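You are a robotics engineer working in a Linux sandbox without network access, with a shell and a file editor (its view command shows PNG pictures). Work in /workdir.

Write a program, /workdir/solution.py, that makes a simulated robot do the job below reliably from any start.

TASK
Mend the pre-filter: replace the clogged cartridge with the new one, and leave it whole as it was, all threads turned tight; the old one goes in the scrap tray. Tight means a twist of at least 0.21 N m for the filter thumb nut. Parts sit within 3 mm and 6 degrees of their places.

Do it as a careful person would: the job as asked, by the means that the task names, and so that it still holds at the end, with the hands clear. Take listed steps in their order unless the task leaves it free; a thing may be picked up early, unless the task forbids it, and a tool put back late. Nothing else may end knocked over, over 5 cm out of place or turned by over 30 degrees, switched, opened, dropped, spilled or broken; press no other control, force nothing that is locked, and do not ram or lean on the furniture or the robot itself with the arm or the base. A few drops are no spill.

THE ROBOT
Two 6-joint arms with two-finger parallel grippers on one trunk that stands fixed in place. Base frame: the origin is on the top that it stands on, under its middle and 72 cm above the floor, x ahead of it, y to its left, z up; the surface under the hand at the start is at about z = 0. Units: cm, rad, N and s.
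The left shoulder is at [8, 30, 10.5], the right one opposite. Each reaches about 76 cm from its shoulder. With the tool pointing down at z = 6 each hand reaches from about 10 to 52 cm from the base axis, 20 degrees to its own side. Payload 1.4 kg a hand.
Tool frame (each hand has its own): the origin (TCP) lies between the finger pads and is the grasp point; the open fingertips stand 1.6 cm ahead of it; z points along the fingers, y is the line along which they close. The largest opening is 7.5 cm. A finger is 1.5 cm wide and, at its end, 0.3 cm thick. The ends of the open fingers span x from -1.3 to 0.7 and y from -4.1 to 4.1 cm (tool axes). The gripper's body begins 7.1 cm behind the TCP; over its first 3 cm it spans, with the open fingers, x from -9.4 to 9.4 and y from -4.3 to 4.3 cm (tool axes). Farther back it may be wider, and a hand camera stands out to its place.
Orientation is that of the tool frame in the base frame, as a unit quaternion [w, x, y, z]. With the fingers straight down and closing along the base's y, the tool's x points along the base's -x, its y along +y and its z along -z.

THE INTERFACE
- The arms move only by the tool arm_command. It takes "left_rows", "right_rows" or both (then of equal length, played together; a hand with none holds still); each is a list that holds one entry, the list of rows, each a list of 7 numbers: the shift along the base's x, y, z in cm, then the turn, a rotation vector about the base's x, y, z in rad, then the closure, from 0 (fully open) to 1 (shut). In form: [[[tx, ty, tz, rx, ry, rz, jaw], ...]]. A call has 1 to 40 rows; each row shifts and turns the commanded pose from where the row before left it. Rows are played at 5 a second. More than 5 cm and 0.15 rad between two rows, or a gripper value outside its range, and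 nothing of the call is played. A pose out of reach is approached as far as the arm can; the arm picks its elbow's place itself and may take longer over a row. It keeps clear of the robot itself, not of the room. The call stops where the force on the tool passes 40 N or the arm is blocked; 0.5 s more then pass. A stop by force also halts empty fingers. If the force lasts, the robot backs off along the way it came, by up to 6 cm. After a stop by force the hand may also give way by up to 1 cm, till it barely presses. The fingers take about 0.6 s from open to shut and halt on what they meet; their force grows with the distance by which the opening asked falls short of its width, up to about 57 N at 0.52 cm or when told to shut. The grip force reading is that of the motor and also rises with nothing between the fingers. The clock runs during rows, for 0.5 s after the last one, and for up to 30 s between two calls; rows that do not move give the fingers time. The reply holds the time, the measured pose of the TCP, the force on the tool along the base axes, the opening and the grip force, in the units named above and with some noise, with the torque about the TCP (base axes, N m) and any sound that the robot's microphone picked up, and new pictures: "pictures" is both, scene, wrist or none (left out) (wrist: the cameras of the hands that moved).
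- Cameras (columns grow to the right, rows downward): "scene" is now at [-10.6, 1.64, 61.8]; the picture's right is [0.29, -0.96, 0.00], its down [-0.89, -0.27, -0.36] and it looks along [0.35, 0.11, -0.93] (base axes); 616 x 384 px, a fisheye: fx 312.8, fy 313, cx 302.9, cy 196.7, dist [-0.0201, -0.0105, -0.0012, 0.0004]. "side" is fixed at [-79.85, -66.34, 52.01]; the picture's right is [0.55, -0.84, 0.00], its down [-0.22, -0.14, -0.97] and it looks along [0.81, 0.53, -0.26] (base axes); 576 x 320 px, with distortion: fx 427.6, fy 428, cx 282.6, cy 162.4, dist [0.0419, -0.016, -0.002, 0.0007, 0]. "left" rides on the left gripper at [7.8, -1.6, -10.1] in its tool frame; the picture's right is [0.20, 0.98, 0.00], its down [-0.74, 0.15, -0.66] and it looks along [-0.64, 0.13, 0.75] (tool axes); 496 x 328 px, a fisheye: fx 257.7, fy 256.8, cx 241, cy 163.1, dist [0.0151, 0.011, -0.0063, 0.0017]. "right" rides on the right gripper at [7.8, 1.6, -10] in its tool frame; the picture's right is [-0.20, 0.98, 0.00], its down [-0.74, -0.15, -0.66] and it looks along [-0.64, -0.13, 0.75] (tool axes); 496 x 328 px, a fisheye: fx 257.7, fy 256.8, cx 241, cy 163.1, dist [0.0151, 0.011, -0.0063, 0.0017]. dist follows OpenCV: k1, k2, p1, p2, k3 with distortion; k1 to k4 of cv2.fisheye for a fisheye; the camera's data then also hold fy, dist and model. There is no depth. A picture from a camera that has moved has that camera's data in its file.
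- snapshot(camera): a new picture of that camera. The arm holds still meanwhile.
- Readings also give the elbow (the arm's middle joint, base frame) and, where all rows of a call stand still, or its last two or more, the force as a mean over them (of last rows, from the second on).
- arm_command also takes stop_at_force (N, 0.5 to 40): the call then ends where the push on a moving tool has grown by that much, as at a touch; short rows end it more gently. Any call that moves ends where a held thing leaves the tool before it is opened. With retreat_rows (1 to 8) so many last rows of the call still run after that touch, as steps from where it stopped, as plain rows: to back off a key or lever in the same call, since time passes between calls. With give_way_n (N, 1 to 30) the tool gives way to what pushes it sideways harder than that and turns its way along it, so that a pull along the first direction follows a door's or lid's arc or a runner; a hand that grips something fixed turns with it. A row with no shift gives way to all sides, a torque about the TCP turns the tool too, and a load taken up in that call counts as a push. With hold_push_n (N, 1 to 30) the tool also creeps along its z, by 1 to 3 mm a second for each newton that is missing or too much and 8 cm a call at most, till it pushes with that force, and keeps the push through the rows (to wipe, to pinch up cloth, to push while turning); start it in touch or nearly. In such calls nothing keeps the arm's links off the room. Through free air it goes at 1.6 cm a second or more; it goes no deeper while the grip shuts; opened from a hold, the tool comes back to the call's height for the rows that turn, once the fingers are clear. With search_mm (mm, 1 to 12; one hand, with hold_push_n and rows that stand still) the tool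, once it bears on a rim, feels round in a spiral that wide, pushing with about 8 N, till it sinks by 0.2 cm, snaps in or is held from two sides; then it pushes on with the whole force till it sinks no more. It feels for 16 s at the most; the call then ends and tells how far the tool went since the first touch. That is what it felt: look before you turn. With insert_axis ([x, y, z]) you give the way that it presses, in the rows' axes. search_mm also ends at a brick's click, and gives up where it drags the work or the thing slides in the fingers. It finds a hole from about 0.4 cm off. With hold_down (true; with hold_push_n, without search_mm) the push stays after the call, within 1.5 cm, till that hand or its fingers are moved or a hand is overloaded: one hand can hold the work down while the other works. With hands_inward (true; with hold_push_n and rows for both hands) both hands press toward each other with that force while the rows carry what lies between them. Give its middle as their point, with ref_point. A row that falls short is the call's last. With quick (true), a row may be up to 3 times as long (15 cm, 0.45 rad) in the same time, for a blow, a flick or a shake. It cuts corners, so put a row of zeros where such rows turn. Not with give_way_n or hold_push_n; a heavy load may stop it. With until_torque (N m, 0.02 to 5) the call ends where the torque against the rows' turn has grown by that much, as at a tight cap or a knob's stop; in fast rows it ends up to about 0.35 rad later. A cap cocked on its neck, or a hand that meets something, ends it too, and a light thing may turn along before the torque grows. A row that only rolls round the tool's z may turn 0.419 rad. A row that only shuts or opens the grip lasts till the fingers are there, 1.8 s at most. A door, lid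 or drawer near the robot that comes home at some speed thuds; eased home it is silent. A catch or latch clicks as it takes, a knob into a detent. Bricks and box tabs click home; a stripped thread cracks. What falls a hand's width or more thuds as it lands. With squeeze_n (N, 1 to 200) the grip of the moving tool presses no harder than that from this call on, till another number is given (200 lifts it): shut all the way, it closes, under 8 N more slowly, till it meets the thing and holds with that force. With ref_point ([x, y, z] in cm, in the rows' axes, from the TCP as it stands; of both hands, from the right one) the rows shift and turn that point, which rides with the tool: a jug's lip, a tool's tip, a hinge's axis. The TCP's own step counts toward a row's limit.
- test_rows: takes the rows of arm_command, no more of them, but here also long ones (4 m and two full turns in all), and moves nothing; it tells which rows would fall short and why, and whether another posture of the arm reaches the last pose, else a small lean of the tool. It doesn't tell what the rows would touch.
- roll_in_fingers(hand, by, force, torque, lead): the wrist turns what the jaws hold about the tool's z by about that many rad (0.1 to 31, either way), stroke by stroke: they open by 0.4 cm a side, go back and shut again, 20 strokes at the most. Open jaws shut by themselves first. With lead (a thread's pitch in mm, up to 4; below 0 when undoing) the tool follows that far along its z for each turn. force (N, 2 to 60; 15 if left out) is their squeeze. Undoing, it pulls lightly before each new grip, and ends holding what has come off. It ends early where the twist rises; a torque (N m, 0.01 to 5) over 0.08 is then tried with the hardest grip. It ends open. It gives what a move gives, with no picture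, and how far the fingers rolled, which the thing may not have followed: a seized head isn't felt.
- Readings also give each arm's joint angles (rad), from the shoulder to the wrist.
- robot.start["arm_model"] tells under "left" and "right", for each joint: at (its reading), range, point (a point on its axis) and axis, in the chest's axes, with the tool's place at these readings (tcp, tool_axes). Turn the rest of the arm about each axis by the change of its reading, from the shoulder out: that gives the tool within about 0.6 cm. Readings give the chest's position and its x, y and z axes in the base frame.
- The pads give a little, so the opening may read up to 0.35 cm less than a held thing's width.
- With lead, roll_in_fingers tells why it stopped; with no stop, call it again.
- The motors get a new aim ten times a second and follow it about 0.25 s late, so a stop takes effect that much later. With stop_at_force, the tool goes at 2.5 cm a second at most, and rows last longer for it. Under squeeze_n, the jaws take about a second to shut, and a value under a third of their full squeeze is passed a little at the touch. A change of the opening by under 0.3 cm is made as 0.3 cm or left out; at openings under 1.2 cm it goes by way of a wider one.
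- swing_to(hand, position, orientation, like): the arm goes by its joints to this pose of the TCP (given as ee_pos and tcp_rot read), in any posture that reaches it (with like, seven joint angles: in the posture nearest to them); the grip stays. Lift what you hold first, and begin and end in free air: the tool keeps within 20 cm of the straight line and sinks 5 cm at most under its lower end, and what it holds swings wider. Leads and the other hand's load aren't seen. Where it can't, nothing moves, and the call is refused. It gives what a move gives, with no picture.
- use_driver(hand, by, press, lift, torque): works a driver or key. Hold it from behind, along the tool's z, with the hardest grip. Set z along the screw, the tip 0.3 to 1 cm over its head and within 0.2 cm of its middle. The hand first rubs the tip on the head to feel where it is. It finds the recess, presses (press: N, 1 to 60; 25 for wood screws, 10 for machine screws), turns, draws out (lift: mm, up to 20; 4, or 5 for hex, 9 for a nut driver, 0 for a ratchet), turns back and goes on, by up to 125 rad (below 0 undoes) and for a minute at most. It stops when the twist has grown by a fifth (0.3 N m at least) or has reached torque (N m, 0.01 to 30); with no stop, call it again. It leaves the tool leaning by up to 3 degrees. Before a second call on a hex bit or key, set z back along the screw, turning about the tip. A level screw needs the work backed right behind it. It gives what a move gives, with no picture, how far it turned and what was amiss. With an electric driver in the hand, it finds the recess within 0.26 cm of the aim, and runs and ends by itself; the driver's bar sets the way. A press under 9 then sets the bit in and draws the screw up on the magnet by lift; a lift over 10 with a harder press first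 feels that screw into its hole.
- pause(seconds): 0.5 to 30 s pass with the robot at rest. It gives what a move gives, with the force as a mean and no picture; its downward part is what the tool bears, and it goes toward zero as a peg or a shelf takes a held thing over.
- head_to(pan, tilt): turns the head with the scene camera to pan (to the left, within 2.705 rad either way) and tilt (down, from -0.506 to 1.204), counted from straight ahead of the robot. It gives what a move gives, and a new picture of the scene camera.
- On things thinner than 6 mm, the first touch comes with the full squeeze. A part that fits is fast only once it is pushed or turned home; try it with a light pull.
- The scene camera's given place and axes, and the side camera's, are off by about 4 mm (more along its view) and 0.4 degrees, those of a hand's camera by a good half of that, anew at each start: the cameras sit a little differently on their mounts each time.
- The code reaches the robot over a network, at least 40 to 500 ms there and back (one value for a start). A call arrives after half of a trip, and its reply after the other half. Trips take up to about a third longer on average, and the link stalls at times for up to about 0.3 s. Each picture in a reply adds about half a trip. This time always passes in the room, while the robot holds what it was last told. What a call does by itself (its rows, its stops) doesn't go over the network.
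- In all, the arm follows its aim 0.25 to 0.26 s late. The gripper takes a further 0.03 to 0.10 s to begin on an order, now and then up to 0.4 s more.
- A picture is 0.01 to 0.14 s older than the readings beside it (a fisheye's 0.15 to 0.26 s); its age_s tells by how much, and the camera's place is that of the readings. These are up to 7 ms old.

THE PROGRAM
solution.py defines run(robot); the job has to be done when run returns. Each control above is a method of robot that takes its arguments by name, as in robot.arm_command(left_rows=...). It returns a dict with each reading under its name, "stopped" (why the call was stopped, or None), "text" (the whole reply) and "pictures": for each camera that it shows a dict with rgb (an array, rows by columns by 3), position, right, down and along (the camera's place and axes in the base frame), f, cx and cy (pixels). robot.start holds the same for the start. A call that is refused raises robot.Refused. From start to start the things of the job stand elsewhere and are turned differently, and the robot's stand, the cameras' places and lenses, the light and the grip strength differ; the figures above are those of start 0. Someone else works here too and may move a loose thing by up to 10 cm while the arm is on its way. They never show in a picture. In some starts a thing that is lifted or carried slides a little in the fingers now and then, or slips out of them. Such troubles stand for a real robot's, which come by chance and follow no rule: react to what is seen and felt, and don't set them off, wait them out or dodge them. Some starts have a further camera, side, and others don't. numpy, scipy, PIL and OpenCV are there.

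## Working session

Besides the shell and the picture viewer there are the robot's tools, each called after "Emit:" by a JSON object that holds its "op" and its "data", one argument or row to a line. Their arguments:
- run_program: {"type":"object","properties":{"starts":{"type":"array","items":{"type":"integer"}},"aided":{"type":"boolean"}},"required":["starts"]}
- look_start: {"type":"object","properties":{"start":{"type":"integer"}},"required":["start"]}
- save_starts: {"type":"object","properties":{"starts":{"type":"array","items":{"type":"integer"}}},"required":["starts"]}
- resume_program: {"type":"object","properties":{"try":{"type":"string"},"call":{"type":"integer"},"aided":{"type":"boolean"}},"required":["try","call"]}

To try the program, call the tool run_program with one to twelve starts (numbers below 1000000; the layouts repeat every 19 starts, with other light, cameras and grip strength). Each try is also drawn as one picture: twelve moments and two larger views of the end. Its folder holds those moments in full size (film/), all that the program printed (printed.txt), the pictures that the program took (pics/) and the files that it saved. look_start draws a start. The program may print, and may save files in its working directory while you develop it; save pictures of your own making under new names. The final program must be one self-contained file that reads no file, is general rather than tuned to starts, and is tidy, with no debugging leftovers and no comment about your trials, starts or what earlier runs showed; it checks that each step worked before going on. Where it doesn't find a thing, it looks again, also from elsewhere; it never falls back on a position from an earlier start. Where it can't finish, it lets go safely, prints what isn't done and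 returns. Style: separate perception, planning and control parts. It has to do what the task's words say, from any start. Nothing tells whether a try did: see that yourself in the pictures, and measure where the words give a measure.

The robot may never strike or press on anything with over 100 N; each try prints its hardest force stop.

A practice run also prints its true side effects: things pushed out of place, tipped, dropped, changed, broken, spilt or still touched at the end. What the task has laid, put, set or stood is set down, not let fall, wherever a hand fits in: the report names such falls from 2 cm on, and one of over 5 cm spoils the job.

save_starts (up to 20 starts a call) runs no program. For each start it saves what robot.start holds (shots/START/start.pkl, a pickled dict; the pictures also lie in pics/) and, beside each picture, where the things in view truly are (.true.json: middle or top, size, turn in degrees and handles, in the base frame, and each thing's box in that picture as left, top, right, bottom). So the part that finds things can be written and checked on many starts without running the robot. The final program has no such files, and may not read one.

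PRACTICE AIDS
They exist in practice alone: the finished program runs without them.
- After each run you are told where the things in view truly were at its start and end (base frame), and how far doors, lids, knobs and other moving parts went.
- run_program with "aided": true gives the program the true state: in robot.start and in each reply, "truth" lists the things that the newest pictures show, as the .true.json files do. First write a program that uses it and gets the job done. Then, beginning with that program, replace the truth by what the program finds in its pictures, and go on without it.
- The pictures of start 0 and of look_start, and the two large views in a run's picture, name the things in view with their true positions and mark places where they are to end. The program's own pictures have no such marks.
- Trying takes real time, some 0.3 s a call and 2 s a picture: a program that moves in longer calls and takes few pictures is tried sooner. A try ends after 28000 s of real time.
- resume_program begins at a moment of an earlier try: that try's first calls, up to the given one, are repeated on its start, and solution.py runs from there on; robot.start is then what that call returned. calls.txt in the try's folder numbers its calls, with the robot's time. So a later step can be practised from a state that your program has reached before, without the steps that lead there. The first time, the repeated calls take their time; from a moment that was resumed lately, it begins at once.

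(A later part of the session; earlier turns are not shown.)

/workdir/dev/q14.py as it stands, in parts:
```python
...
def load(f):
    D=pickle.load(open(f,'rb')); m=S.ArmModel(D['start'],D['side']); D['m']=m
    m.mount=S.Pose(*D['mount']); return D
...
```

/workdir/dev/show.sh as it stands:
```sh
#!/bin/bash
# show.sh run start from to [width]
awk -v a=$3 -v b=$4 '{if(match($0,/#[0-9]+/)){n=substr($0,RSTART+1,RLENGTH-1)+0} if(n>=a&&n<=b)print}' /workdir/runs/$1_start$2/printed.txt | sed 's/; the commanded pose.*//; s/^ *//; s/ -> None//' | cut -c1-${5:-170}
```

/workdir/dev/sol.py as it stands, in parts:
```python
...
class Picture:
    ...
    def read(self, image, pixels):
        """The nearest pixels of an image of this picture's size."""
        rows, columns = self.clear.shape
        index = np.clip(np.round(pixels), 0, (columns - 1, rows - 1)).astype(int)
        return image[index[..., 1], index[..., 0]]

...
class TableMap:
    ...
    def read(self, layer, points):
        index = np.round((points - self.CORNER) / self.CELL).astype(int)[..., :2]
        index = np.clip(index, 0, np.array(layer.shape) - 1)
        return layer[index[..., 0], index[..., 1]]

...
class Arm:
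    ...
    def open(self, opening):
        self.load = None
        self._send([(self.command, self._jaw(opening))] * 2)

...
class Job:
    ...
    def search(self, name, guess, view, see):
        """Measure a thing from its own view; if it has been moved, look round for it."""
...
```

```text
truly, at the start (base frame, cm): water filter base middle [15.7, 12.7, 6.6], turned -52.0 degrees; new cartridge middle [20.2, 29.4, 3.5], turned -91.0 degrees; cartridge seal middle [15.7, 12.7, 9.6], turned -52.0 degrees; filter barrel middle [15.7, 12.7, 6.6], turned -52.0 degrees; filter cover middle [15.7, 12.7, 10.3], turned -52.0 degrees; filter thumb nut middle [15.7, 12.7, 11.7], turned -52.0 degrees; rod cap middle [15.7, 12.7, 13.3], turned -52.0 degrees; clogged cartridge middle [15.7, 12.7, 6.0], turned -52.0 degrees; scrap tray top [20.5, -20.0, 0.4], turned -90.0 degrees; blue cartridge tray middle [20.2, 29.4, 1.1], turned -91.0 degrees; scrap tray middle [20.5, -20.0, 1.3], turned -90.0 degrees; water filter leaflet middle [44.2, 0.4, 13.3], turned -107.0 degrees; flat batteries drawer middle [67.7, 18.8, 30.4], slid to 0.0 (shut 0.0, open 9.0); spare pegs drawer middle [67.7, 9.6, 30.4], slid to 0.0 (shut 0.0, open 9.0); odds and ends drawer middle [67.7, -8.8, 30.4], slid to 0.0 (shut 0.0, open 9.0); coat buttons drawer middle [67.7, 18.8, 37.0], slid to 0.0 (shut 0.0, open 9.0)
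truly, at the end (base frame, cm): water filter base middle [15.7, 12.7, 6.6], turned -52.0 degrees; new cartridge middle [15.7, 12.7, 6.0], turned 142.0 degrees; cartridge seal middle [15.7, 12.8, 9.6], turned -51.0 degrees; filter barrel middle [15.7, 12.8, 6.6], turned -53.0 degrees; filter cover middle [15.7, 12.8, 10.3], turned -54.0 degrees; filter thumb nut middle [15.7, 12.7, 11.7], turned 0.0 degrees; rod cap middle [15.7, 12.7, 13.3], turned -51.0 degrees; clogged cartridge middle [20.0, -18.8, 3.4], turned -64.0 degrees; scrap tray top [20.5, -20.0, 0.4], turned -90.0 degrees; blue cartridge tray middle [20.2, 29.4, 1.1], turned -91.0 degrees; scrap tray middle [20.5, -20.0, 1.3], turned -90.0 degrees
truly, parts that move: flat batteries drawer slides from 0 (shut) to 90 (open) mm: 0 at the start, 0 to 0 on the way, 0 at the end; spare pegs drawer slides from 0 (shut) to 90 (open) mm: 0 at the start, 0 to 0 on the way, 0 at the end; odds and ends drawer slides from 0 (shut) to 90 (open) mm: 0 at the start, 0 to 0 on the way, 0 at the end; coat buttons drawer slides from 0 (shut) to 90 (open) mm: 0 at the start, 0 to 0 on the way, 0 at the end; spare batteries drawer slides from 0 (shut) to 90 (open) mm: 0 at the start, 0 to 0 on the way, 0 at the end
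one stopped in row 24 (left hand): the torque grew by the amount asked; the commanded pose is now the measured one
      #441 stroke t=764.6 [15.77 12.9  12.98] w 2.76 T 0.07 undone 2.8
      #442 stroke t=766.7 [15.75 12.62 12.93] w 4.55 T -0.07 undone -0.1
   #442 t=766.7 settle [15.72 12.65 12.95] 0.08 -> None err [ 0.31 -0.23 -0.18]
   #448 t=772.8 shut 50 -> None w 2.83
   #471 t=795.1 tighten -2.22 -0.71 -> (True -1.41) 8 16 21 22 20 26 18 26 28 24 26 28 28 25 34 30 28 32 31 33 34 32 34 37
== #474 t=797.2 mount cap
      #476 fit r2.5 d [ 0.06  0.07 -0.01] s0.93 n25
   #476 t=802.7 locate_part cap -> None [29.79 22.12 -0.08]
   grip cap pitch 0.10 turn 0.00 from [29.79 22.12 -0.08] to [15.72 12.65 12.4 ]
   #480 t=806.7 settle [29.79 22.12  1.82] 0.12 -> None err [-0.73 -0.58 -0.45]
   #481 t=808.5 shut 30.00 -> None w 1.69
   #482 t=810.7 pick cap ([15.72 12.65 12.4 ] 1.50) -> None [0.15 0.01 1.79] w 1.74
      #485 fit r2.5 d [-0.03 -0.02  0.  ] s0.92 n121
   #485 t=816.0 locate_filter  -> None [15.72 12.68  0.  ] true None
   #488 t=818.9 feel [15.71 12.7  15.69] 0.10 1.00 -> False moved [-0.11 -0.66 -1.21] F [0.0, -2.8, 1.6] w 1.69
      #489 peck level 7.1 off [0.52 0.12] drift [0.5  0.23] F [2.2, -1.5, 1.6] w 1.69
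   #489 t=820.9 trim [15.71 12.7  15.59] -> None err [ 0.45 -0.32  0.1 ] F 1.6 bias [-3.05  2.03 -5.06  1.51 -3.71 -1.88]
      #490 peck level -0.8 off [0.3  3.65] drift [-0.17  0.22] F [1.9, -1.6, 8.7] w 1.69
      held fit d [ 0.07 -0.02 -0.11] turn [-0.01 -0.02  0.  ] s0.82 n24
   #492 t=825.8 measure_grasp 0.03 -> None [0.13 0.01 1.72] w 1.69
      #493 peck level -5.2 off [-1.18 -0.52] drift [-1.43 -0.2 ] F [1.8, -0.6, 1.5] w 1.69
   #494 t=829.5 feel [15.7  12.68 14.13] 0.50 1.20 -> True moved [-0.91  0.92  1.47] F [1.4, -1.9, 6.9] w 1.69
   #494 t=829.5 slide_down  -> None rest 1.5 off [-1.02  0.5 ]
      #496 t=831.6 arm_command  heard: snap
   #500 t=836.1 release  -> None ['new', 'sea', 'bar', 'cov', 'thu', 'cap'] [ 19.79 -19.01   0.  ]
== #501 t=836.1 check 
      #503 fit r2.5 d [-0.04  0.06 -0.01] s0.86 n162
   #503 t=838.4 locate_filter  -> None [15.69 12.72  0.  ] true None
      #506 fit r0.5 d [ 0.01  0.08 -0.01] s0.80 n68
      #509 fit r0.5 d [ 0.02 -0.02 -0.08] s0.80 n33
The filter is whole and tight, with the new cartridge in it.
== #510 t=843.0 leave 
== #510 t=843.0 recover 
   #511 t=845.0 recover  -> None ['new', 'sea', 'bar', 'cov', 'thu', 'cap'] {'clo': array([ 19.79, -19.01,   0.  ])}
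calls 513 time 850.6

start 47: the program ran to its end; ended at 844 s after 501 calls; force stops 0; side effects: none; picture: runs/018_start47/film.png
truly, at the start (base frame, cm): water filter base middle [15.4, 13.5, 6.6], turned -53.0 degrees; new cartridge middle [19.6, 39.1, 3.5], turned -100.0 degrees; filter barrel middle [15.4, 13.5, 6.6], turned -53.0 degrees; filter cover middle [15.4, 13.5, 10.3], turned -53.0 degrees; filter thumb nut middle [15.4, 13.5, 11.7], turned -53.0 degrees; rod cap middle [15.4, 13.5, 13.3], turned -53.0 degrees; clogged cartridge middle [15.4, 13.5, 6.0], turned -53.0 degrees; scrap tray top [21.6, -9.1, 0.4], turned -84.0 degrees; blue cartridge tray middle [19.6, 39.1, 1.1], turned -100.0 degrees; water filter leaflet middle [48.1, 6.7, 13.3], turned -71.0 degrees; scrap tray middle [21.6, -9.1, 1.3], turned -84.0 degrees; flat batteries drawer middle [67.7, 28.8, 30.4], slid to 0.0 (shut 0.0, open 9.0); spare pegs drawer middle [67.7, 19.6, 30.4], slid to 0.0 (shut 0.0, open 9.0); coat buttons drawer middle [67.7, 28.8, 37.0], slid to 0.0 (shut 0.0, open 9.0); rubber bands drawer middle [67.7, 10.4, 30.4], slid to 0.0 (shut 0.0, open 9.0); tap washers drawer middle [67.7, 19.6, 37.0], slid to 0.0 (shut 0.0, open 9.0)
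truly, at the end (base frame, cm): water filter base middle [15.4, 13.5, 6.6], turned -53.0 degrees; new cartridge middle [15.4, 13.5, 6.0], turned 119.0 degrees; filter barrel middle [15.4, 13.4, 6.6], turned -53.0 degrees; filter cover middle [15.4, 13.5, 10.3], turned -56.0 degrees; filter thumb nut middle [15.4, 13.5, 11.7], turned 4.0 degrees; rod cap middle [15.4, 13.5, 13.3], turned -49.0 degrees; clogged cartridge middle [20.8, -7.8, 3.4], turned -61.0 degrees; scrap tray top [21.6, -9.1, 0.4], turned -84.0 degrees; blue cartridge tray middle [19.6, 39.1, 1.1], turned -100.0 degrees
truly, parts that move: flat batteries drawer slides from 0 (shut) to 90 (open) mm: 0 at the start, 0 to 0 on the way, 0 at the end; spare pegs drawer slides from 0 (shut) to 90 (open) mm: 0 at the start, 0 to 0 on the way, 0 at the end; coat buttons drawer slides from 0 (shut) to 90 (open) mm: 0 at the start, 0 to 0 on the way, 0 at the end; rubber bands drawer slides from 0 (shut) to 90 (open) mm: 0 at the start, 0 to 0 on the way, 0 at the end; tap washers drawer slides from 0 (shut) to 90 (open) mm: 0 at the start, 0 to 0 on the way, 0 at the end
he commanded pose is now the measured one
      #431 stroke t=756.0 [15.13 13.66 12.9 ] w 2.73 T 0.01 undone 2.8
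      #432 stroke t=758.4 [15.42 13.59 12.95] w 4.62 T -0.02 undone -0.2
   #435 t=760.7 settle [15.28 13.72 12.95] 0.08 -> None err [ 0.4  -0.75 -0.7 ]
   #441 t=767.1 shut 50 -> None w 2.77
   #459 t=784.5 tighten -2.27 -0.70 -> (True -1.28) 4 6 2 3 8 9 25 24 26 28 26 28 28 28 26 28 33 35 36 31 28 34 39 36
== #462 t=786.5 mount cap
      #464 fit r2.5 d [-0.11 -0.08 -0.01] s0.93 n25
   #464 t=792.5 locate_part cap -> None [30.84 31.91 -0.08]
   grip cap pitch 0.10 turn 0.00 from [30.84 31.91 -0.08] to [15.28 13.72 12.4 ]
   #468 t=796.6 settle [30.84 31.91  1.82] 0.12 -> None err [-0.62 -0.22  0.24]
   #469 t=798.5 shut 30.00 -> None w 1.7
   #470 t=800.7 pick cap ([15.28 13.72 12.4 ] 1.50) -> None [0.13 0.01 1.75] w 1.7
      #473 fit r2.5 d [-0.02 -0.05 -0.04] s0.90 n126
   #473 t=806.6 locate_filter  -> None [15.28 13.71  0.  ] true None
   #476 t=809.7 feel [15.26 13.74 15.65] 0.10 1.00 -> False moved [ 0.   -0.62 -1.56] F [0.5, -1.4, 1.5] w 1.7
      #477 peck level 6.3 off [ 0.2  -0.55] drift [ 0.29 -0.42] F [2.7, -2.2, 1.4] w 1.7
   #477 t=811.7 trim [15.26 13.74 15.55] -> None err [-0.22 -0.46 -0.7 ] F 1.4 bias [-2.51 -2.07 -3.23 -1.76 -4.74 -1.7 ]
      #478 peck level -0.5 off [0.82 2.51] drift [ 0.36 -0.88] F [2.0, -1.0, 8.5] w 1.7
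      held fit d [ 0.14 -0.05 -0.12] turn [-0.01 -0.02  0.  ] s0.86 n24
   #480 t=816.6 measure_grasp 0.03 -> None [0.12 0.   1.72] w 1.7
      #481 peck level -0.3 off [1.12 0.18] drift [ 0.99 -0.66] F [2.4, -1.6, 7.1] w 1.7
      #482 peck level -5.7 off [-1.55 -0.01] drift [-0.17 -0.43] F [2.5, -1.4, 1.8] w 1.7
   #483 t=823.4 feel [15.23 13.91 14.12] 0.50 1.20 -> True moved [-0.66  0.03  1.14] F [1.6, -0.9, 7.6] w 1.7
   #483 t=823.4 slide_down  -> None rest 1.2 off [-0.82  1.25]
      #485 t=825.5 arm_command  heard: snap
   #489 t=830.0 release  -> None ['new', 'sea', 'bar', 'cov', 'thu', 'cap'] [20.42 -7.56  0.44]
== #490 t=830.0 check 
      #492 fit r2.5 d [-0.03  0.03 -0.05] s0.89 n164
   #492 t=832.2 locate_filter  -> None [15.25 13.75  0.  ] true None
      #495 fit r0.5 d [-0.02  0.02 -0.01] s0.81 n68
      #498 fit r0.5 d [-0.    0.03 -0.02] s0.87 n33
The filter is whole and tight, with the new cartridge in it.
== #499 t=836.9 leave 
== #499 t=836.9 recover 
   #500 t=838.8 recover  -> None ['new', 'sea', 'bar', 'cov', 'thu', 'cap'] {'clo': array([20.42, -7.56,  0.44])}
calls 502 time 844.3

start 48: the program ran to its end; ended at 1107 s after 549 calls; force stops 0; side effects: none; picture: runs/018_start48/film.png
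truly, at the start (base frame, cm): water filter base middle [15.0, 17.7, 6.6], turned -21.0 degrees; new cartridge middle [17.8, 44.0, 3.5], turned -71.0 degrees; filter barrel middle [15.0, 17.7, 6.6], turned -21.0 degrees; filter cover middle [15.0, 17.7, 10.3], turned -21.0 degrees; filter thumb nut middle [15.0, 17.7, 11.7], turned -21.0 degrees; rod cap middle [15.0, 17.7, 13.3], turned -21.0 degrees; clogged cartridge middle [15.0, 17.7, 6.0], turned -21.0 degrees; scrap tray top [20.5, 0.0, 0.4], turned -90.0 degrees; water filter leaflet middle [41.8, 23.3, 13.3], turned -81.0 degrees; blue cartridge tray middle [17.8, 44.0, 1.1], turned -71.0 degrees; scrap tray middle [20.5, 0.0, 1.3], turned -90.0 degrees; white linen tray middle [49.5, -14.0, -18.2], turned -90.0 degrees; massager frame middle [22.5, -14.0, -16.2], turned -90.0 degrees; spare pegs drawer middle [67.7, 29.6, 30.4], slid to 0.0 (shut 0.0, open 9.0); rubber bands drawer middle [67.7, 20.4, 30.4], slid to 0.0 (shut 0.0, open 9.0); flat batteries drawer middle [67.7, 38.8, 30.4], slid to 0.0 (shut 0.0, open 9.0)
truly, at the end (base frame, cm): water filter base middle [15.0, 17.7, 6.6], turned -21.0 degrees; new cartridge middle [15.1, 17.8, 6.0], turned 167.0 degrees; cartridge seal middle [15.1, 17.7, 9.6], turned 21.0 degrees; filter barrel middle [-0.6, 53.7, 3.6], turned 120.0 degrees; filter cover middle [28.3, 51.4, 0.8], turned 72.0 degrees; filter thumb nut middle [11.2, 55.1, 0.6], turned 38.0 degrees; rod cap middle [10.6, 3.7, 0.9], turned -22.0 degrees; clogged cartridge middle [19.6, 1.3, 3.4], turned -58.0 degrees; scrap tray top [20.5, 0.0, 0.4], turned -90.0 degrees; blue cartridge tray middle [17.8, 44.0, 1.1], turned -71.0 degrees; water filter leaflet middle [41.8, 23.3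, 13.3], turned -81.0 degrees
truly, parts that move: spare pegs drawer slides from 0 (shut) to 90 (open) mm: 0 at the start, 0 to 0 on the way, 0 at the end; rubber bands drawer slides from 0 (shut) to 90 (open) mm: 0 at the start, 0 to 0 on the way, 0 at the end; flat batteries drawer slides from 0 (shut) to 90 (open) mm: 0 at the start, 0 to 0 on the way, 0 at the end; tap washers drawer slides from 0 (shut) to 90 (open) mm: 0 at the start, 0 to 0 on the way, 0 at the end
, 8.2] w 5.33
      #518 peck level -0.1 off [1.42 1.09] drift [ 1.62 -0.3 ] F [0.2, 0.5, 6.2] w 5.33
      #519 peck level 0.1 off [-2.04 -1.47] drift [ 0.47 -1.05] F [-0.2, 0.3, 6.9] w 5.33
      #520 peck level 0.0 off [ 0.48 -0.79] drift [ 0.81 -1.33] F [-0.8, -0.8, 6.3] w 5.33
      #521 peck level 0.1 off [1.55 0.73] drift [ 0.03 -0.29] F [-0.7, 0.2, 6.4] w 5.33
      #522 peck level -0.0 off [ 3.46 -0.3 ] drift [ 1.38 -1.05] F [1.2, 1.1, 5.6] w 5.33
      #523 peck level -0.2 off [-1.6  -2.68] drift [-0.41 -1.27] F [0.9, 1.4, 6.0] w 5.33
      #524 peck level -0.1 off [-0.94 -0.16] drift [ 0.58 -0.83] F [-0.5, -0.7, 6.4] w 5.33
      #525 peck level 0.0 off [ 0.61 -2.77] drift [ 0.72 -1.36] F [-0.2, 1.5, 5.7] w 5.33
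      #526 peck level -0.1 off [4.08 0.67] drift [ 2.31 -0.54] F [0.4, -0.9, 8.2] w 5.33
      #527 peck level -0.2 off [ 0.82 -0.22] drift [ 0.3  -0.77] F [0.0, -0.1, 7.5] w 5.33
      #528 peck level -0.2 off [ 3.02 -1.18] drift [ 1.13 -1.91] F [-0.2, -0.2, 6.4] w 5.33
      #529 peck level -0.1 off [ 4.03 -0.17] drift [ 0.45 -0.1 ] F [-0.7, 1.0, 7.3] w 5.33
      #530 peck level -0.0 off [-0.49 -2.11] drift [ 0.82 -1.26] F [-0.6, 0.5, 6.6] w 5.33
      #531 peck level 0.1 off [ 3.6  -2.27] drift [-0.2  -1.32] F [-0.8, 1.2, 6.6] w 5.33
      #532 peck level -0.1 off [3.99 0.48] drift [ 1.75 -1.  ] F [-1.4, -0.3, 6.6] w 5.33
      #533 peck level 0.0 off [-4.28  0.45] drift [-0.35 -1.17] F [0.1, 1.0, 6.2] w 5.33
      #534 peck level -0.1 off [2.53 1.87] drift [0.82 0.35] F [1.4, 2.3, 6.3] w 5.33
      #535 peck level -0.2 off [1.07 0.27] drift [ 1.52 -1.26] F [0.8, -0.2, 6.3] w 5.33
      #536 peck level 0.0 off [-2.92 -0.22] drift [ 0.46 -1.35] F [0.8, 0.9, 7.7] w 5.33
!! #536 t=1078.4 TROUBLE the barrel does not go onto the rod
Could not put on the barrel: the barrel does not go onto the rod.
Not done: put on the barrel; put on the cover; put on the thumb nut; tighten the thumb nut; put on the cap; check the filter
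== #537 t=1078.4 leave 
== #537 t=1078.4 recover 
      #539 t=1084.4 snapshot  taken
   #545 t=1098.8 feel [-0.51 53.77  7.58] 3.60 0.40 -> True moved [ -1.78   0.6  -11.27] F [-0.3, -0.7, 6.5] w 5.33
   #548 t=1102.6 release  -> None ['new', 'sea'] [-0.86 54.19  0.  ]
   #548 t=1102.6 recover  -> None ['new', 'sea'] {'cap': array([10.43,  3.33,  0.12]), 'thu': array([11.08, 55.44,  0.15]), 'cov': array([28.35, 51.53,  0.06]), 'clo': array([19.65,  1.05,  0.  ]), 'bar': array([-0.86, 54.19,  0.  ])}
calls 550 time 1106.4

start 49: the simulator could not run this start; take another

start 50: the program ran to its end; ended at 849 s after 495 calls; force stops 0; side effects: none; picture: runs/018_start50/film.png
truly, at the start (base frame, cm): water filter base middle [19.6, 11.3, 6.6], turned -74.0 degrees; new cartridge middle [19.9, 30.2, 3.5], turned -92.0 degrees; cartridge seal middle [19.6, 11.3, 9.6], turned -74.0 degrees; filter barrel middle [19.6, 11.3, 6.6], turned -74.0 degrees; filter cover middle [19.6, 11.3, 10.3], turned -74.0 degrees; filter thumb nut middle [19.6, 11.3, 11.7], turned -74.0 degrees; rod cap middle [19.6, 11.3, 13.3], turned -74.0 degrees; clogged cartridge middle [19.6, 11.3, 6.0], turned -74.0 degrees; scrap tray top [20.5, -20.0, 0.4], turned -90.0 degrees; blue cartridge tray middle [19.9, 30.2, 1.1], turned -92.0 degrees; scrap tray middle [20.5, -20.0, 1.3], turned -90.0 degrees; water filter leaflet middle [41.1, 4.8, 13.3], turned -92.0 degrees; odds and ends drawer middle [67.7, -8.8, 30.4], slid to 0.0 (shut 0.0, open 9.0); spare batteries drawer middle [67.7, -8.8, 37.0], slid to 0.0 (shut 0.0, open 9.0); flat batteries drawer middle [67.7, 18.8, 30.4], slid to 0.0 (shut 0.0, open 9.0); rubber bands drawer middle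 [67.7, 0.4, 30.4], slid to 0.0 (shut 0.0, open 9.0)
truly, at the end (base frame, cm): water filter base middle [19.6, 11.3, 6.6], turned -74.0 degrees; new cartridge middle [19.6, 11.3, 6.0], turned 146.0 degrees; cartridge seal middle [19.6, 11.3, 9.6], turned -76.0 degrees; filter barrel middle [19.5, 11.3, 6.6], turned -71.0 degrees; filter cover middle [19.5, 11.3, 10.3], turned -77.0 degrees; filter thumb nut middle [19.6, 11.3, 11.7], turned -30.0 degrees; rod cap middle [19.6, 11.3, 13.3], turned -75.0 degrees; clogged cartridge middle [19.9, -18.8, 3.4], turned -95.0 degrees; scrap tray top [20.5, -20.0, 0.4], turned -90.0 degrees; blue cartridge tray middle [19.9, 30.2, 1.1], turned -92.0 degrees; scrap tray middle [20.5, -20.0, 1.3], turned -90.0 degrees
truly, parts that move: odds and ends drawer slides from 0 (shut) to 90 (open) mm: 0 at the start, 0 to 0 on the way, 0 at the end; spare batteries drawer slides from 0 (shut) to 90 (open) mm: 0 at the start, 0 to 0 on the way, 0 at the end; flat batteries drawer slides from 0 (shut) to 90 (open) mm: 0 at the start, 0 to 0 on the way, 0 at the end; rubber bands drawer slides from 0 (shut) to 90 (open) mm: 0 at the start, 0 to 0 on the way, 0 at the end
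ped in row 24 (left hand): the torque grew by the amount asked; the commanded pose is now the measured one
      #423 stroke t=760.3 [19.4  11.21 12.96] w 2.72 T 0.21 undone 2.7
      #424 stroke t=762.5 [19.51 11.24 13.  ] w 4.62 T -0.03 undone -0.1
   #427 t=764.8 settle [19.47 11.35 12.95] 0.08 -> None err [-1.16 -0.02  0.38]
   #433 t=771.0 shut 50 -> None w 2.86
   #453 t=790.2 tighten -2.03 -0.60 -> (True -1.22) 1 2 4 10 12 24 25 24 24 30 27 28 30 24 26 28 32 33 31 31 31 33 32 35
== #456 t=792.6 mount cap
      #458 fit r2.5 d [ 0.08 -0.03 -0.04] s0.90 n26
   #458 t=799.2 locate_part cap -> None [31.78 34.17 -0.13]
   grip cap pitch 0.00 turn 0.00 from [31.78 34.17 -0.13] to [19.47 11.35 12.4 ]
   #462 t=803.3 settle [31.78 34.17  1.77] 0.12 -> None err [-0.99  0.45  0.5 ]
   #463 t=805.2 shut 30.00 -> None w 1.67
   #464 t=807.4 pick cap ([19.47 11.35 12.4 ] 1.50) -> None [-0.07  0.01  1.81] w 1.67
      #467 fit r2.5 d [-0.05 -0.05 -0.07] s0.84 n133
   #467 t=813.7 locate_filter  -> None [19.45 11.35  0.  ] true None
   #470 t=816.6 feel [19.41 11.41 15.71] 0.10 1.00 -> False moved [-0.38 -0.71  0.39] F [0.7, -2.4, 1.2] w 1.67
      #471 peck level 7.4 off [ 0.12 -0.4 ] drift [ 0.14 -0.29] F [1.8, -1.4, 1.0] w 1.67
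   #471 t=818.6 trim [19.41 11.41 15.61] -> None err [-0.16 -0.28  0.36] F 1.0 bias [-2.49 -0.39 -1.06 -0.99 -5.56 -2.08]
      #472 peck level -1.3 off [0.88 2.86] drift [ 0.35 -0.53] F [2.0, -1.3, 8.0] w 1.67
      held fit d [-1.49 -0.25 -0.12] turn [-0.01 -0.31  0.  ] s0.84 n25
   #474 t=823.5 measure_grasp 0.03 -> None [ 0.08 -0.01  1.7 ] w 1.67
      #475 peck level -4.5 off [-1.01  0.28] drift [-0.83 -0.2 ] F [1.3, -0.1, 1.3] w 1.67
   #476 t=827.2 feel [19.55 11.36 14.09] 0.50 1.20 -> True moved [-0.52  0.29  1.36] F [2.4, -0.7, 5.6] w 1.67
   #476 t=827.2 slide_down  -> None rest 1.4 off [-0.19  0.67]
      #479 t=830.5 arm_command  heard: snap
   #483 t=835.1 release  -> None ['new', 'sea', 'bar', 'cov', 'thu', 'cap'] [ 19.54 -18.8    0.  ]
== #484 t=835.1 check 
      #486 fit r2.5 d [-0.05  0.06 -0.  ] s0.85 n171
   #486 t=837.3 locate_filter  -> None [19.43 11.38  0.  ] true None
      #489 fit r0.5 d [-0.03  0.   -0.02] s0.86 n72
      #492 fit r0.5 d [ 0.02  0.02 -0.01] s0.77 n34
The filter is whole and tight, with the new cartridge in it.
== #493 t=841.9 leave 
== #493 t=841.9 recover 
   #494 t=843.9 recover  -> None ['new', 'sea', 'bar', 'cov', 'thu', 'cap'] {'clo': array([ 19.54, -18.8 ,   0.  ])}
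calls 496 time 849.3
```

```bash
cd /workdir; grep -H '^!!' runs/018_start*/printed.txt | cut -c6-140; echo; dev/show.sh 018 43 296 480 150 | grep -v 'test_rows\|fit r\|locate_\|settle\|shut\|trim\|snapshot' | sed 's/t=[0-9.]* //' | head -n 90
```

```text
018_start42/printed.txt:!! #125 t=248.9 TROUBLE the part slipped out of the fingers
018_start43/printed.txt:!! #372 t=656.1 TROUBLE the cover does not reach its seat
018_start43/printed.txt:!! #435 t=752.6 TROUBLE the cover does not reach its seat
018_start43/printed.txt:!! #498 t=849.6 TROUBLE the cover does not reach its seat
018_start43/printed.txt:!! #562 t=946.5 TROUBLE the cover does not reach its seat
018_start45/printed.txt:!! #376 t=523.9 TROUBLE the arm cannot carry the seal to its place
018_start45/printed.txt:!! #461 t=551.0 TROUBLE the arm cannot carry the seal to its place
018_start45/printed.txt:!! #546 t=577.4 TROUBLE the arm cannot carry the seal to its place
018_start45/printed.txt:!! #631 t=603.7 TROUBLE the arm cannot carry the seal to its place
018_start48/printed.txt:!! #320 t=584.5 TROUBLE something is in the way of the barrel
018_start48/printed.txt:!! #394 t=749.7 TROUBLE the barrel does not go onto the rod
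018_start48/printed.txt:!! #465 t=914.5 TROUBLE the barrel does not go onto the rod
018_start48/printed.txt:!! #536 t=1078.4 TROUBLE the barrel does not go onto the rod

#296 pick barrel ([11.51  2.38  3.  ] 10.90) [ 1.53 -0.03  5.94] w 5.46
held fit d [1.62 0.16 0.44] turn [-0.21 -0.57 -0.  ] s0.54 n146
#297 measure_grasp 0.10 [ 1.36 -0.01  5.94] w 5.46
#312 feel [11.44  2.38 19.99] 9.70 1.00 -> False moved [ -0.49  -0.6  -96.34] F [0.4, 0.1, 0.9] w 5.46
#313 peck level 6.8 off [-0.05  0.31] drift [-0.05  0.23] F [1.0, 0.3, 1.0] w 5.46
#314 peck level 0.3 off [0.9  4.07] drift [0.55 0.57] F [-0.3, 1.3, 10.5] w 5.46
#316 peck level -6.1 off [-0.16 -0.34] drift [0.5  0.18] F [1.0, 0.6, 4.5] w 5.46
#317 feel [11.37  2.42  8.92] 0.30 1.20 -> False moved [ 0.28 -0.49  0.68] F [0.5, -0.5, 6.8] w 5.46
#317 slide_down  rest -1.3 off [-0.35  0.04]
#320 release  ['new', 'sea', 'bar'] [ 20.63 -17.53   0.  ]
== #321 mount cover
grip cover pitch 0.10 turn 0.00 from [30.73 34.01 -0.08] to [11.48  2.28  9.6 ]
#333 pick cover ([11.48  2.28  9.6 ] 4.30) [ 0.27 -0.01  2.34] w 5.68
#339 feel [11.54  2.25 16.26] 0.74 1.00 -> False moved [-1.7  -1.18 -7.67] F [1.4, -3.6, 1.3] w 5.68
#340 peck level 6.4 off [-0.12 -0.22] drift [-0.03 -0.06] F [1.4, -3.5, 1.8] w 5.68
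#341 peck level 0.1 off [0.92 3.3 ] drift [ 0.23 -0.05] F [1.3, -2.8, 5.8] w 5.68
held fit d [-0.1   0.12  0.08] turn [-0.14 -0.11 -0.  ] s0.89 n100
#343 measure_grasp 0.03 [0.28 0.   2.34] w 5.68
#344 peck level 0.2 off [ 0.54 -0.16] drift [ 0.16 -0.14] F [1.1, -3.2, 6.1] w 5.68
#345 peck level 0.2 off [ 1.73 -0.05] drift [ 0.21 -0.14] F [1.7, -3.0, 5.9] w 5.68
#346 peck level -7.2 off [-1.15  0.46] drift [0.26 0.15] F [1.7, -3.7, 1.0] w 5.68
#348 feel [11.53  2.37 14.12] 2.66 1.20 -> True moved [  0.19  -0.59 -12.75] F [1.0, -3.2, 4.4] w 5.68
#350 feel [11.59  2.08 13.05] 1.59 1.20 -> True moved [-0.41  2.17 -2.37] F [1.5, -2.7, 9.4] w 5.68
#352 feel [11.47  2.67 13.01] 1.55 1.20 -> True moved [ 0.38 -1.75 -1.79] F [1.9, -3.4, 4.5] w 5.68
#354 feel [11.78  2.42 13.03] 1.57 1.20 -> True moved [-1.15 -0.03 -2.13] F [-0.8, -2.5, 8.5] w 5.68
#356 feel [11.28  2.32 13.02] 1.56 1.20 -> True moved [ 1.52  0.08 -2.09] F [2.3, -2.4, 9.1] w 5.68
#358 feel [11.64  1.83 13.01] 1.55 1.20 -> True moved [-0.03  4.69 -2.44] F [-0.7, -2.4, 8.9] w 5.68
#360 feel [11.42  2.91 12.96] 1.51 1.20 -> True moved [ 1.74 -3.59 -1.43] F [-0.6, -2.9, 4.9] w 5.68
#362 feel [11.59  2.08 13.02] 1.56 1.20 -> True moved [ 0.51  2.5  -2.12] F [-0.6, -2.2, 9.1] w 5.68
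#364 feel [11.47  2.67 13.01] 1.55 1.20 -> True moved [ 1.68 -1.39 -1.81] F [-0.1, -3.5, 4.5] w 5.68
#366 feel [11.78  2.42 13.03] 1.57 1.20 -> True moved [-0.82 -0.01 -2.16] F [-1.5, -2.8, 9.8] w 5.68
#368 feel [11.28  2.32 13.01] 1.55 1.20 -> True moved [ 1.75  0.39 -2.12] F [1.0, -1.7, 8.1] w 5.68
#370 feel [11.64  1.83 13.  ] 1.54 1.20 -> True moved [-0.76  4.62 -1.97] F [-0.8, -3.0, 9.2] w 5.68
#372 feel [11.42  2.91 13.  ] 1.54 1.20 -> True moved [ 1.46 -3.61 -1.9 ] F [-0.4, -3.1, 5.4] w 5.68
!! #372 TROUBLE the cover does not reach its seat
== #373 recover 
#382 feel [30.71 33.96  3.96] 3.60 0.40 -> True moved [ -0.98   2.32 -16.66] F [0.8, -1.8, 5.1] w 5.68
#385 release  ['new', 'sea', 'bar'] [30.57 34.23 -0.07]
#385 recover  ['new', 'sea', 'bar'] {'cap': array([24.79, 13.38, -0.07]), 'thu': array([30.3 , 24.03, -0.09]), 'clo': array([ 20.63, -17.53,  
== #386 mount cover
grip cover pitch 0.10 turn 0.00 from [30.59 34.19 -0.09] to [11.53  2.27  9.6 ]
#394 pick cover ([11.53  2.27  9.6 ] 4.30) [ 0.25 -0.    2.28] w 5.68
#400 feel [11.58  2.23 16.19] 0.74 1.00 -> False moved [-0.2  -0.69 -8.18] F [-0.1, -3.8, 2.1] w 5.68
#401 peck level 6.1 off [ 0.19 -1.95] drift [ 0.26 -1.76] F [1.9, -4.7, 1.6] w 5.68
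#402 peck level 0.0 off [0.75 1.86] drift [ 0.19 -1.43] F [1.7, -2.9, 6.0] w 5.68
held fit d [ 0.21  0.09 -0.01] turn [-0.13 -0.15  0.  ] s0.89 n98
#404 measure_grasp 0.03 [0.23 0.01 2.29] w 5.68
#405 peck level 0.3 off [0.46 0.1 ] drift [ 0.08 -1.16] F [1.8, -2.9, 5.6] w 5.68
#406 peck level 0.2 off [ 1.38 -0.55] drift [ 0.28 -1.19] F [1.5, -3.6, 5.0] w 5.68
#407 peck level -6.4 off [-1.54  0.13] drift [-0.31 -0.53] F [1.7, -4.2, 1.7] w 5.68
#410 feel [11.62  2.37 14.06] 2.66 1.20 -> True moved [ -1.05   0.11 -13.15] F [1.4, -1.7, 10.5] w 5.68
#412 feel [11.68  2.08 12.94] 1.55 1.20 -> True moved [-1.52  2.42 -2.04] F [0.8, -2.6, 9.1] w 5.68
#414 feel [11.56  2.67 12.94] 1.54 1.20 -> True moved [-0.63 -1.47 -1.74] F [1.6, -2.9, 4.5] w 5.68
#416 feel [11.86  2.42 12.96] 1.57 1.20 -> True moved [-2.04  0.22 -2.19] F [-1.1, -1.7, 9.3] w 5.68
#418 feel [11.37  2.32 12.95] 1.55 1.20 -> True moved [ 0.7   0.63 -2.15] F [1.3, -1.6, 8.5] w 5.66
#420 feel [11.73  1.83 12.93] 1.53 1.20 -> True moved [-1.61  4.77 -1.81] F [-0.9, -1.6, 9.3] w 5.66
#422 feel [11.51  2.91 12.95] 1.55 1.20 -> True moved [ 0.75 -3.62 -1.94] F [0.0, -4.1, 4.3] w 5.66
#424 feel [11.68  2.08 12.96] 1.56 1.20 -> True moved [-0.52  2.84 -2.22] F [-0.3, -2.7, 8.0] w 5.66
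#426 feel [11.56  2.67 12.93] 1.54 1.20 -> True moved [ 0.45 -1.12 -1.68] F [0.5, -2.8, 4.5] w 5.66
#428 feel [11.86  2.42 12.97] 1.57 1.20 -> True moved [-1.44  0.4  -2.38] F [0.0, -2.1, 8.6] w 5.66
#430 feel [11.37  2.32 12.93] 1.53 1.20 -> True moved [ 0.63  0.76 -2.16] F [1.5, -3.3, 9.1] w 5.66
#433 feel [11.73  1.83 12.91] 1.52 1.20 -> True moved [-1.49  5.19 -5.56] F [-1.7, -2.1, 12.4] w 5.66
#435 feel [11.62  2.37 12.56] 1.16 1.20 -> True moved [ 0.34  0.95 -1.05] F [0.1, -2.4, 8.4] w 5.66
!! #435 TROUBLE the cover does not reach its seat
== #436 recover 
#445 feel [30.68 33.96  3.9 ] 3.60 0.40 -> True moved [  0.79   1.72 -16.52] F [1.2, -0.9, 4.5] w 5.66
#448 release  ['new', 'sea', 'bar'] [30.76 34.16 -0.05]
#448 recover  ['new', 'sea', 'bar'] {'cap': array([24.79, 13.38, -0.07]), 'thu': array([30.3 , 24.03, -0.09]), 'clo': array([ 20.63, -17.53,  
== #449 mount cover
grip cover pitch 0.10 turn 0.00 from [30.73 34.16 -0.08] to [11.57  2.25  9.6 ]
#457 pick cover ([11.57  2.25  9.6 ] 4.30) [0.24 0.   2.29] w 5.66
#463 feel [11.59  2.24 16.21] 0.74 1.00 -> False moved [-0.63 -0.16 -8.12] F [0.2, -3.5, 1.1] w 5.66
#464 peck level 7.1 off [ 0.08 -1.9 ] drift [ 0.06 -1.7 ] F [0.7, -3.2, 1.4] w 5.66
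#465 peck level 0.1 off [0.74 1.59] drift [ 0.16 -1.75] F [1.8, -3.3, 6.5] w 5.66
held fit d [-0.15  0.08  0.02] turn [-0.09 -0.3  -0.  ] s0.89 n99
#467 measure_grasp 0.03 [0.25 0.01 2.3 ] w 5.66
#468 peck level 0.1 off [ 0.61 -0.33] drift [ 0.28 -1.87] F [1.6, -3.7, 6.3] w 5.66
#469 peck level -7.4 off [-2.46 -0.08] drift [-1.07 -1.94] F [1.2, -4.2, 1.3] w 5.66
#471 feel [11.76  2.39 14.07] 2.66 1.20 -> True moved [ -2.06  -0.12 -12.93] F [0.3, -3.1, 5.1] w 5.66
#473 feel [11.82  2.09 12.98] 1.57 1.20 -> True moved [-2.81  2.43 -2.42] F [0.9, -2.3, 9.1] w 5.66
#475 feel [11.7   2.68 12.94] 1.53 1.20 -> True moved [-2.   -1.75 -1.55] F [1.6, -2.4, 4.7] w 5.66
#477 feel [12.    2.43 12.98] 1.57 1.20 -> True moved [-3.38 -0.1  -2.44] F [-0.3, -3.0, 9.0] w 5.66
#479 feel [11.51  2.34 12.94] 1.53 1.20 -> True moved [-0.05  0.34 -1.78] F [2.3, -1.2, 9.2] w 5.66
```

```bash
cd /workdir; dev/show.sh 018 48 160 182 170 | grep -v 'test_rows\|settle\|trim\|snapshot' | sed 's/t=[0-9.]* //'; echo ...; dev/show.sh 018 48 296 372 170 | grep -v 'test_rows\|settle\|trim\|snapshot' | sed 's/t=[0-9.]* //' | head -n 48; grep -h 'measure_grasp 0.10\|locate_part barrel\|pick barrel' -B1 runs/018_start48/printed.txt | cut -c1-150 | tail -n 14
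```

```text
#163 shut 50.00 w 5.47
#164 pick barrel ([-0.65 54.09  0.  ] 3.00) [ 2.75 -0.03  5.49] w 5.47
#171 feel [-0.68 54.19  7.74] 3.60 0.40 -> True moved [ -1.88   1.13 -13.5 ] F [1.0, -1.9, 9.3] w 5.45
#174 release  ['clo', 'sea'] [-0.84 54.23  0.25]
== #175 stow seal
#178 fit r2.5 d [ 0.15 -0.12 -0.23] s0.74 n130
#178 locate_filter  [15.08 17.52  0.  ] true None
grip seal pitch 0.20 turn 0.00 from [15.08 17.52  9.  ] to [20.14 56.45  0.  ]
...
#296 release  ['new', 'sea'] [19.65  1.05  0.  ]
== #297 mount barrel
#299 fit r2.5 d [ 0.   -0.12 -0.09] s0.70 n165
#299 locate_part barrel [-0.84 54.11  0.16]
grip barrel pitch 0.45 turn 0.00 from [-0.84 54.11  0.16] to [15.14 17.57  3.  ]
#306 shut 50.00 w 5.46
#307 pick barrel ([15.14 17.57  3.  ] 10.90) [2.53 0.02 5.39] w 5.46
held fit d [ 2.66 -0.62  0.57] turn [-0.64 -1.48 -0.  ] s0.27 n146
#308 measure_grasp 0.10 [2.53 0.02 5.39] w 5.46
#312 fit r2.5 d [ 0.49 -0.09 -0.37] s0.82 n111
#312 locate_filter  [15.62 17.57  0.  ] true None
#320 feel [15.57 17.6  19.85] 9.70 1.00 -> True moved [ -1.6    0.73 -39.87] F [-2.1, -0.3, 10.2] w 5.46
!! #320 TROUBLE something is in the way of the barrel
== #321 recover 
#330 feel [-0.63 54.03  7.55] 3.60 0.40 -> True moved [ -0.89   0.94 -14.37] F [-0.1, -1.8, 11.0] w 5.45
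#333 release  ['new', 'sea'] [-0.73 54.19  0.16]
#333 recover  ['new', 'sea'] {'cap': array([10.43,  3.33,  0.12]), 'thu': array([11.08, 55.44,  0.15]), 'cov': array([28.35, 51.53,  0.06]), 'clo': array([19.65, 
== #334 mount barrel
#336 fit r2.5 d [-0.    0.05 -0.03] s0.70 n167
#336 locate_part barrel [-0.73 54.24  0.13]
grip barrel pitch 0.45 turn 0.00 from [-0.73 54.24  0.13] to [15.62 17.57  3.  ]
#347 shut 50.00 w 5.45
#348 pick barrel ([15.62 17.57  3.  ] 10.90) [ 2.62 -0.01  5.44] w 5.45
held fit d [2.32 0.46 1.17] turn [-0.22 -1.51 -0.  ] s0.31 n151
#349 measure_grasp 0.10 [2.36 0.04 5.43] w 5.45
#352 fit r2.5 d [-0.01 -0.07 -0.37] s0.82 n111
#352 locate_filter  [15.62 17.57  0.  ] true None
#365 feel [15.51 17.54 19.82] 9.70 1.00 -> False moved [ -0.56   1.43 -96.12] F [1.2, -1.8, 1.5] w 5.43
#366 peck level 7.6 off [0.25 0.03] drift [ 0.47 -0.32] F [2.1, 0.0, 1.3] w 5.43
#367 peck level 0.4 off [-0.15  2.97] drift [-1.25  0.07] F [-0.8, 0.6, 12.6] w 5.43
#369 peck level 0.5 off [ 1.43 -0.58] drift [-0.82  0.14] F [-0.3, 0.7, 10.3] w 5.43
#370 peck level 1.0 off [ 1.52 -1.22] drift [ 0.42 -0.44] F [-0.9, 1.3, 8.4] w 5.43
#371 peck level 0.7 off [-0.6   0.34] drift [-0.57  0.44] F [-1.2, 0.9, 11.2] w 5.43
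#372 peck level 0.9 off [ 1.61 -0.48] drift [-1.84  0.26] F [-0.8, 1.4, 9.7] w 5.43
   #410 t=780.1 locate_part barrel -> None [-0.67 54.13  0.09]
--
   #418 t=788.7 shut 50.00 -> None w 5.42
   #419 t=791.1 pick barrel ([15.62 17.57  3.  ] 10.90) -> None [ 2.73 -0.02  5.44] w 5.42
      held fit d [3.05 0.28 1.67] turn [-0.51 -1.86 -0.  ] s0.34 n149
   #420 t=792.0 measure_grasp 0.10 -> None [2.39 0.01 5.42] w 5.42
--
      #479 fit r2.5 d [ 0.15 -0.23  0.04] s0.76 n167
   #479 t=941.9 locate_part barrel -> None [-0.56 54.02  0.04]
--
   #489 t=952.5 shut 50.00 -> None w 5.33
   #490 t=954.8 pick barrel ([15.61 17.54  3.  ] 10.90) -> None [ 2.56 -0.03  5.47] w 5.33
      held fit d [4.75 0.12 1.48] turn [-0.33 -1.83 -0.  ] s0.33 n142
   #491 t=955.7 measure_grasp 0.10 -> None [ 2.07 -0.02  5.54] w 5.33
```

```bash
cd /workdir; dev/show.sh 018 45 286 378 230 | sed 's/t=[0-9.]* //; s/right hand would fall short: row [0-9, ]*//' | awk '!/test_rows/ || n++<14' | cut -c1-170; grep -h 'grip \|^== ' runs/018_start45/printed.txt | head -n 24 | cut -c1-130
```

```text
#288 settle [ 21.95 -38.45   1.9 ] 0.12 err [-0.61 -0.59 -0.52]
#289 shut 16.00 w 0.0
#293 fit r2.5 d [0. 0. 0.] s0.00 n0
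#293 fit r12.0 d [-8.95 -0.73 -0.06] s1.00 n28
#296 fit r2.5 d [ 0.07 -0.04 -0.02] s0.99 n53
#296 locate_part seal [ 13.07 -39.22  -0.03]
#298 test_rows  (row 21: the arm would meet the robot's body; short by 1.7 cm and 0.052 rad; no clear post
#299 test_rows  (row 30: the arm would meet the robot's body; short by 1.0 cm and 0.035 rad; no cl
#300 test_rows  (row 17: the arm would meet the robot's body; short by 1.7 cm and 0.035 rad; another postu
#301 test_rows  (row 30: the arm would meet the robot's body; short by 2.5 cm and 0.052 rad; no cl
#302 test_rows  (row 18: the arm would meet the robot's body; short by 1.7 cm and 0.0 rad; no clear posture reaches the la
#303 test_rows  (row 28: the arm would meet the robot's body; short by 1.4 cm and 0.017 rad; no clear posture 
#304 test_rows  (row 19: the arm would meet the robot's body; short by 0.6 cm and 0.0 rad; no clear po
#305 test_rows  (row 16: the arm would meet the robot's body; short by 2.2 cm and 0.035 rad; no clear post
#306 test_rows  (row 26: the arm would meet the robot's body; short by 0.4 cm and 0.0 rad; no clear posture reache
#308 test_rows  (row 21: the arm would meet the robot's body; short by 2.1 cm and 0.07 rad; no clear postu
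#309 test_rows  (row 30: the arm would meet the robot's body; short by 1.4 cm and 0.052 rad; no cl
#310 test_rows  (row 17: the arm would meet the robot's body; short by 2.2 cm and 0.052 rad; another postu
#311 test_rows  (row 29: the arm would meet the robot's body; short by 0.7 cm and 0.017 rad; n
#312 test_rows  (row 17: the arm would meet the robot's body; short by 1.2 cm and 0.0 rad; no clear posture reaches th
!! #376 TROUBLE the arm cannot carry the seal to its place
== #377 recover 
#378 recover  ['new'] {'cap': array([ 30.29, -36.03,   0.08]), 'thu': array([ 26.75, -45.56,   0.11]), 'cov': array([  8.46, -48.81,   0.05]), 'bar': array([ 37.25, -43.2
== #1 t=0.0 survey 
== #10 t=20.2 calibrate 
== #43 t=73.7 stow cap
   grip cap pitch 0.10 turn 0.00 from [18.38 -4.11 12.4 ] to [ 30.27 -35.92   0.  ]
== #64 t=102.2 take_off_nut 
== #64 t=102.2 unscrew 
== #114 t=227.5 stow thumb nut
   grip thumb nut pitch 0.10 turn 0.00 from [18.4  -4.13 11.7 ] to [ 26.84 -45.51   0.  ]
== #135 t=260.7 stow cover
   grip cover pitch 0.10 turn 0.00 from [18.42 -4.14  9.6 ] to [  8.47 -48.82   0.  ]
== #156 t=297.1 stow barrel
   grip barrel pitch 0.25 turn 0.00 from [18.44 -4.12  3.  ] to [ 37.31 -43.22   0.  ]
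== #179 t=337.4 stow seal
   grip seal pitch 0.10 turn 0.00 from [18.46 -4.1   9.  ] to [ 21.96 -38.29   0.  ]
== #202 t=372.9 discard 
   grip clogged cartridge pitch 0.25 turn 0.00 from [18.4  -4.11  3.  ] to [ 22.33 -24.25   0.4 ]
== #228 t=418.6 mount new cartridge
   grip new cartridge pitch 0.35 turn 0.00 from [16.85 19.6   0.68] to [18.4  -4.11  3.  ]
   grip new cartridge pitch 0.35 turn 0.00 from [16.71 19.62  0.7 ] to [18.4  -4.11  3.  ]
== #281 t=493.6 mount seal
   grip seal pitch 0.10 turn 0.45 from [ 21.95 -38.45  -0.  ] to [18.44 -4.07  9.  ]
== #377 t=523.9 recover 
== #379 t=546.1 mount seal
== #462 t=551.0 recover 
```

```bash
cd /workdir/dev; cat > q24.py <<'E'
import re,glob,numpy as np,collections
np.set_printoptions(precision=2,suppress=True,linewidth=200)
D=collections.defaultdict(list)
for f in sorted(glob.glob('/workdir/runs/01[78]_start*/printed.txt')):
    L=open(f).read().split('\n'); held=None; last=None
    for l in L:
        m=re.search(r'pick (\w+)',l)
        if m: held=m.group(1)
        if ' release ' in l or ' recover ' in l: held=None
        m=re.search(r'fit r2.5 d \[(.*?)\]',l)
        if m: last=np.array(m.group(1).split(),float)
        if 'locate_filter' in l: D[held].append((f.split('/')[-2],last))
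for k,v in D.items():
    a=np.array([x[1] for x in v]); r=np.hypot(a[:,0],a[:,1])
    print(k,len(v),'rms',np.sqrt((a**2).mean(0)),'worst',[(v[i][0][2:].replace('_start','/'),a[i].tolist()) for i in np.argsort(-r)[:3]])
E
python q24.py; python - <<'E'
import pickle,numpy as np
L=pickle.load(open('/workdir/runs/018_start43/log.pkl','rb'))
m=L[0]['arm_model']['left']; print(np.array(m['range'])); print(np.array(m['point'])); print(m['at'])
E
grep -n 'mount new' -A14 ../runs/018_start43/printed.txt | grep locate_; grep -n 'discard' -A8 ../runs/018_start43/printed.txt | grep locate_
```

```text
None 202 rms [0.06 0.06 0.06] worst [('7/31', [-0.08, 0.19, 0.01]), ('8/48', [0.18, -0.1, -0.17]), ('8/42', [0.2, -0.02, -0.2])]
new 23 rms [0.14 0.15 0.12] worst [('7/23', [0.36, 0.34, -0.28]), ('7/29', [0.27, 0.01, -0.31]), ('8/42', [0.24, 0.12, -0.21])]
seal 22 rms [0.09 0.1  0.11] worst [('7/23', [-0.3, -0.25, 0.04]), ('8/48', [0.19, -0.16, 0.01]), ('7/20', [-0.05, -0.23, 0.31])]
barrel 26 rms [0.18 0.21 0.17] worst [('8/48', [0.49, -0.09, -0.37]), ('8/46', [0.19, -0.42, -0.08]), ('8/50', [0.12, -0.42, -0.04])]
cover 26 rms [0.06 0.1  0.08] worst [('7/29', [0.09, -0.19, -0.31]), ('7/20', [0.09, -0.18, -0.01]), ('8/39', [0.03, -0.19, 0.0])]
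thumb 20 rms [0.08 0.1  0.11] worst [('7/37', [-0.08, 0.2, 0.18]), ('7/29', [-0.19, 0.06, 0.01]), ('8/50', [-0.14, 0.12, 0.0])]
cap 20 rms [0.05 0.06 0.05] worst [('7/26', [0.09, -0.09, -0.01]), ('7/30', [0.08, -0.09, -0.02]), ('8/39', [0.02, -0.11, -0.06])]
[[-2.58309  3.01942]
 [-1.53589  2.05949]
 [ 0.       0.     ]
 [ 0.03491  3.05433]
 [-1.53589  1.53589]
 [ 0.03491  3.10669]
 [-2.05949  2.05949]]
[[ 6.   30.   -4.09]
 [ 8.   29.98  0.  ]
 [ 8.   29.98  0.  ]
 [18.87 29.87 24.06]
 [44.05 29.61 25.43]
 [48.01 29.58 18.03]
 [44.06 29.57 14.5 ]]
[0.01012, 0.42429, 0.0, 1.33256, 1.3837, 1.55718, 0.01623]
102-   #223 t=408.1 locate_part new cartridge -> None [18.2  23.33  0.55]
108-   #232 t=427.0 locate_filter  -> None [11.45  2.35  0.  ] true None
89-   #198 t=368.3 locate_filter  -> None [11.47  2.41  0.  ] true None
95-   #207 t=383.8 locate_scrap_tray  -> None [ 21.02 -18.92   0.37]
```

```bash
cd /workdir/dev; python - <<'E'
import pickle,numpy as np,cv2
ims=[]
for st in (43,40):
    L=pickle.load(open(f'/workdir/runs/018_start{st}/log.pkl','rb'))
    import re
    t=open(f'/workdir/runs/018_start{st}/printed.txt').read()
    t=t[t.index('mount new'):]
    i=int(re.search(r'#(\d+) t=\S+ locate_filter',t).group(1))
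    ims.append(cv2.resize(L[i]['pictures']['left']['rgb'],None,fx=1.6,fy=1.6,interpolation=cv2.INTER_CUBIC))
cv2.imwrite('/workdir/tmp/m.png',np.hstack(ims)[:,:,::-1])
E
```

```text
(no output)
```

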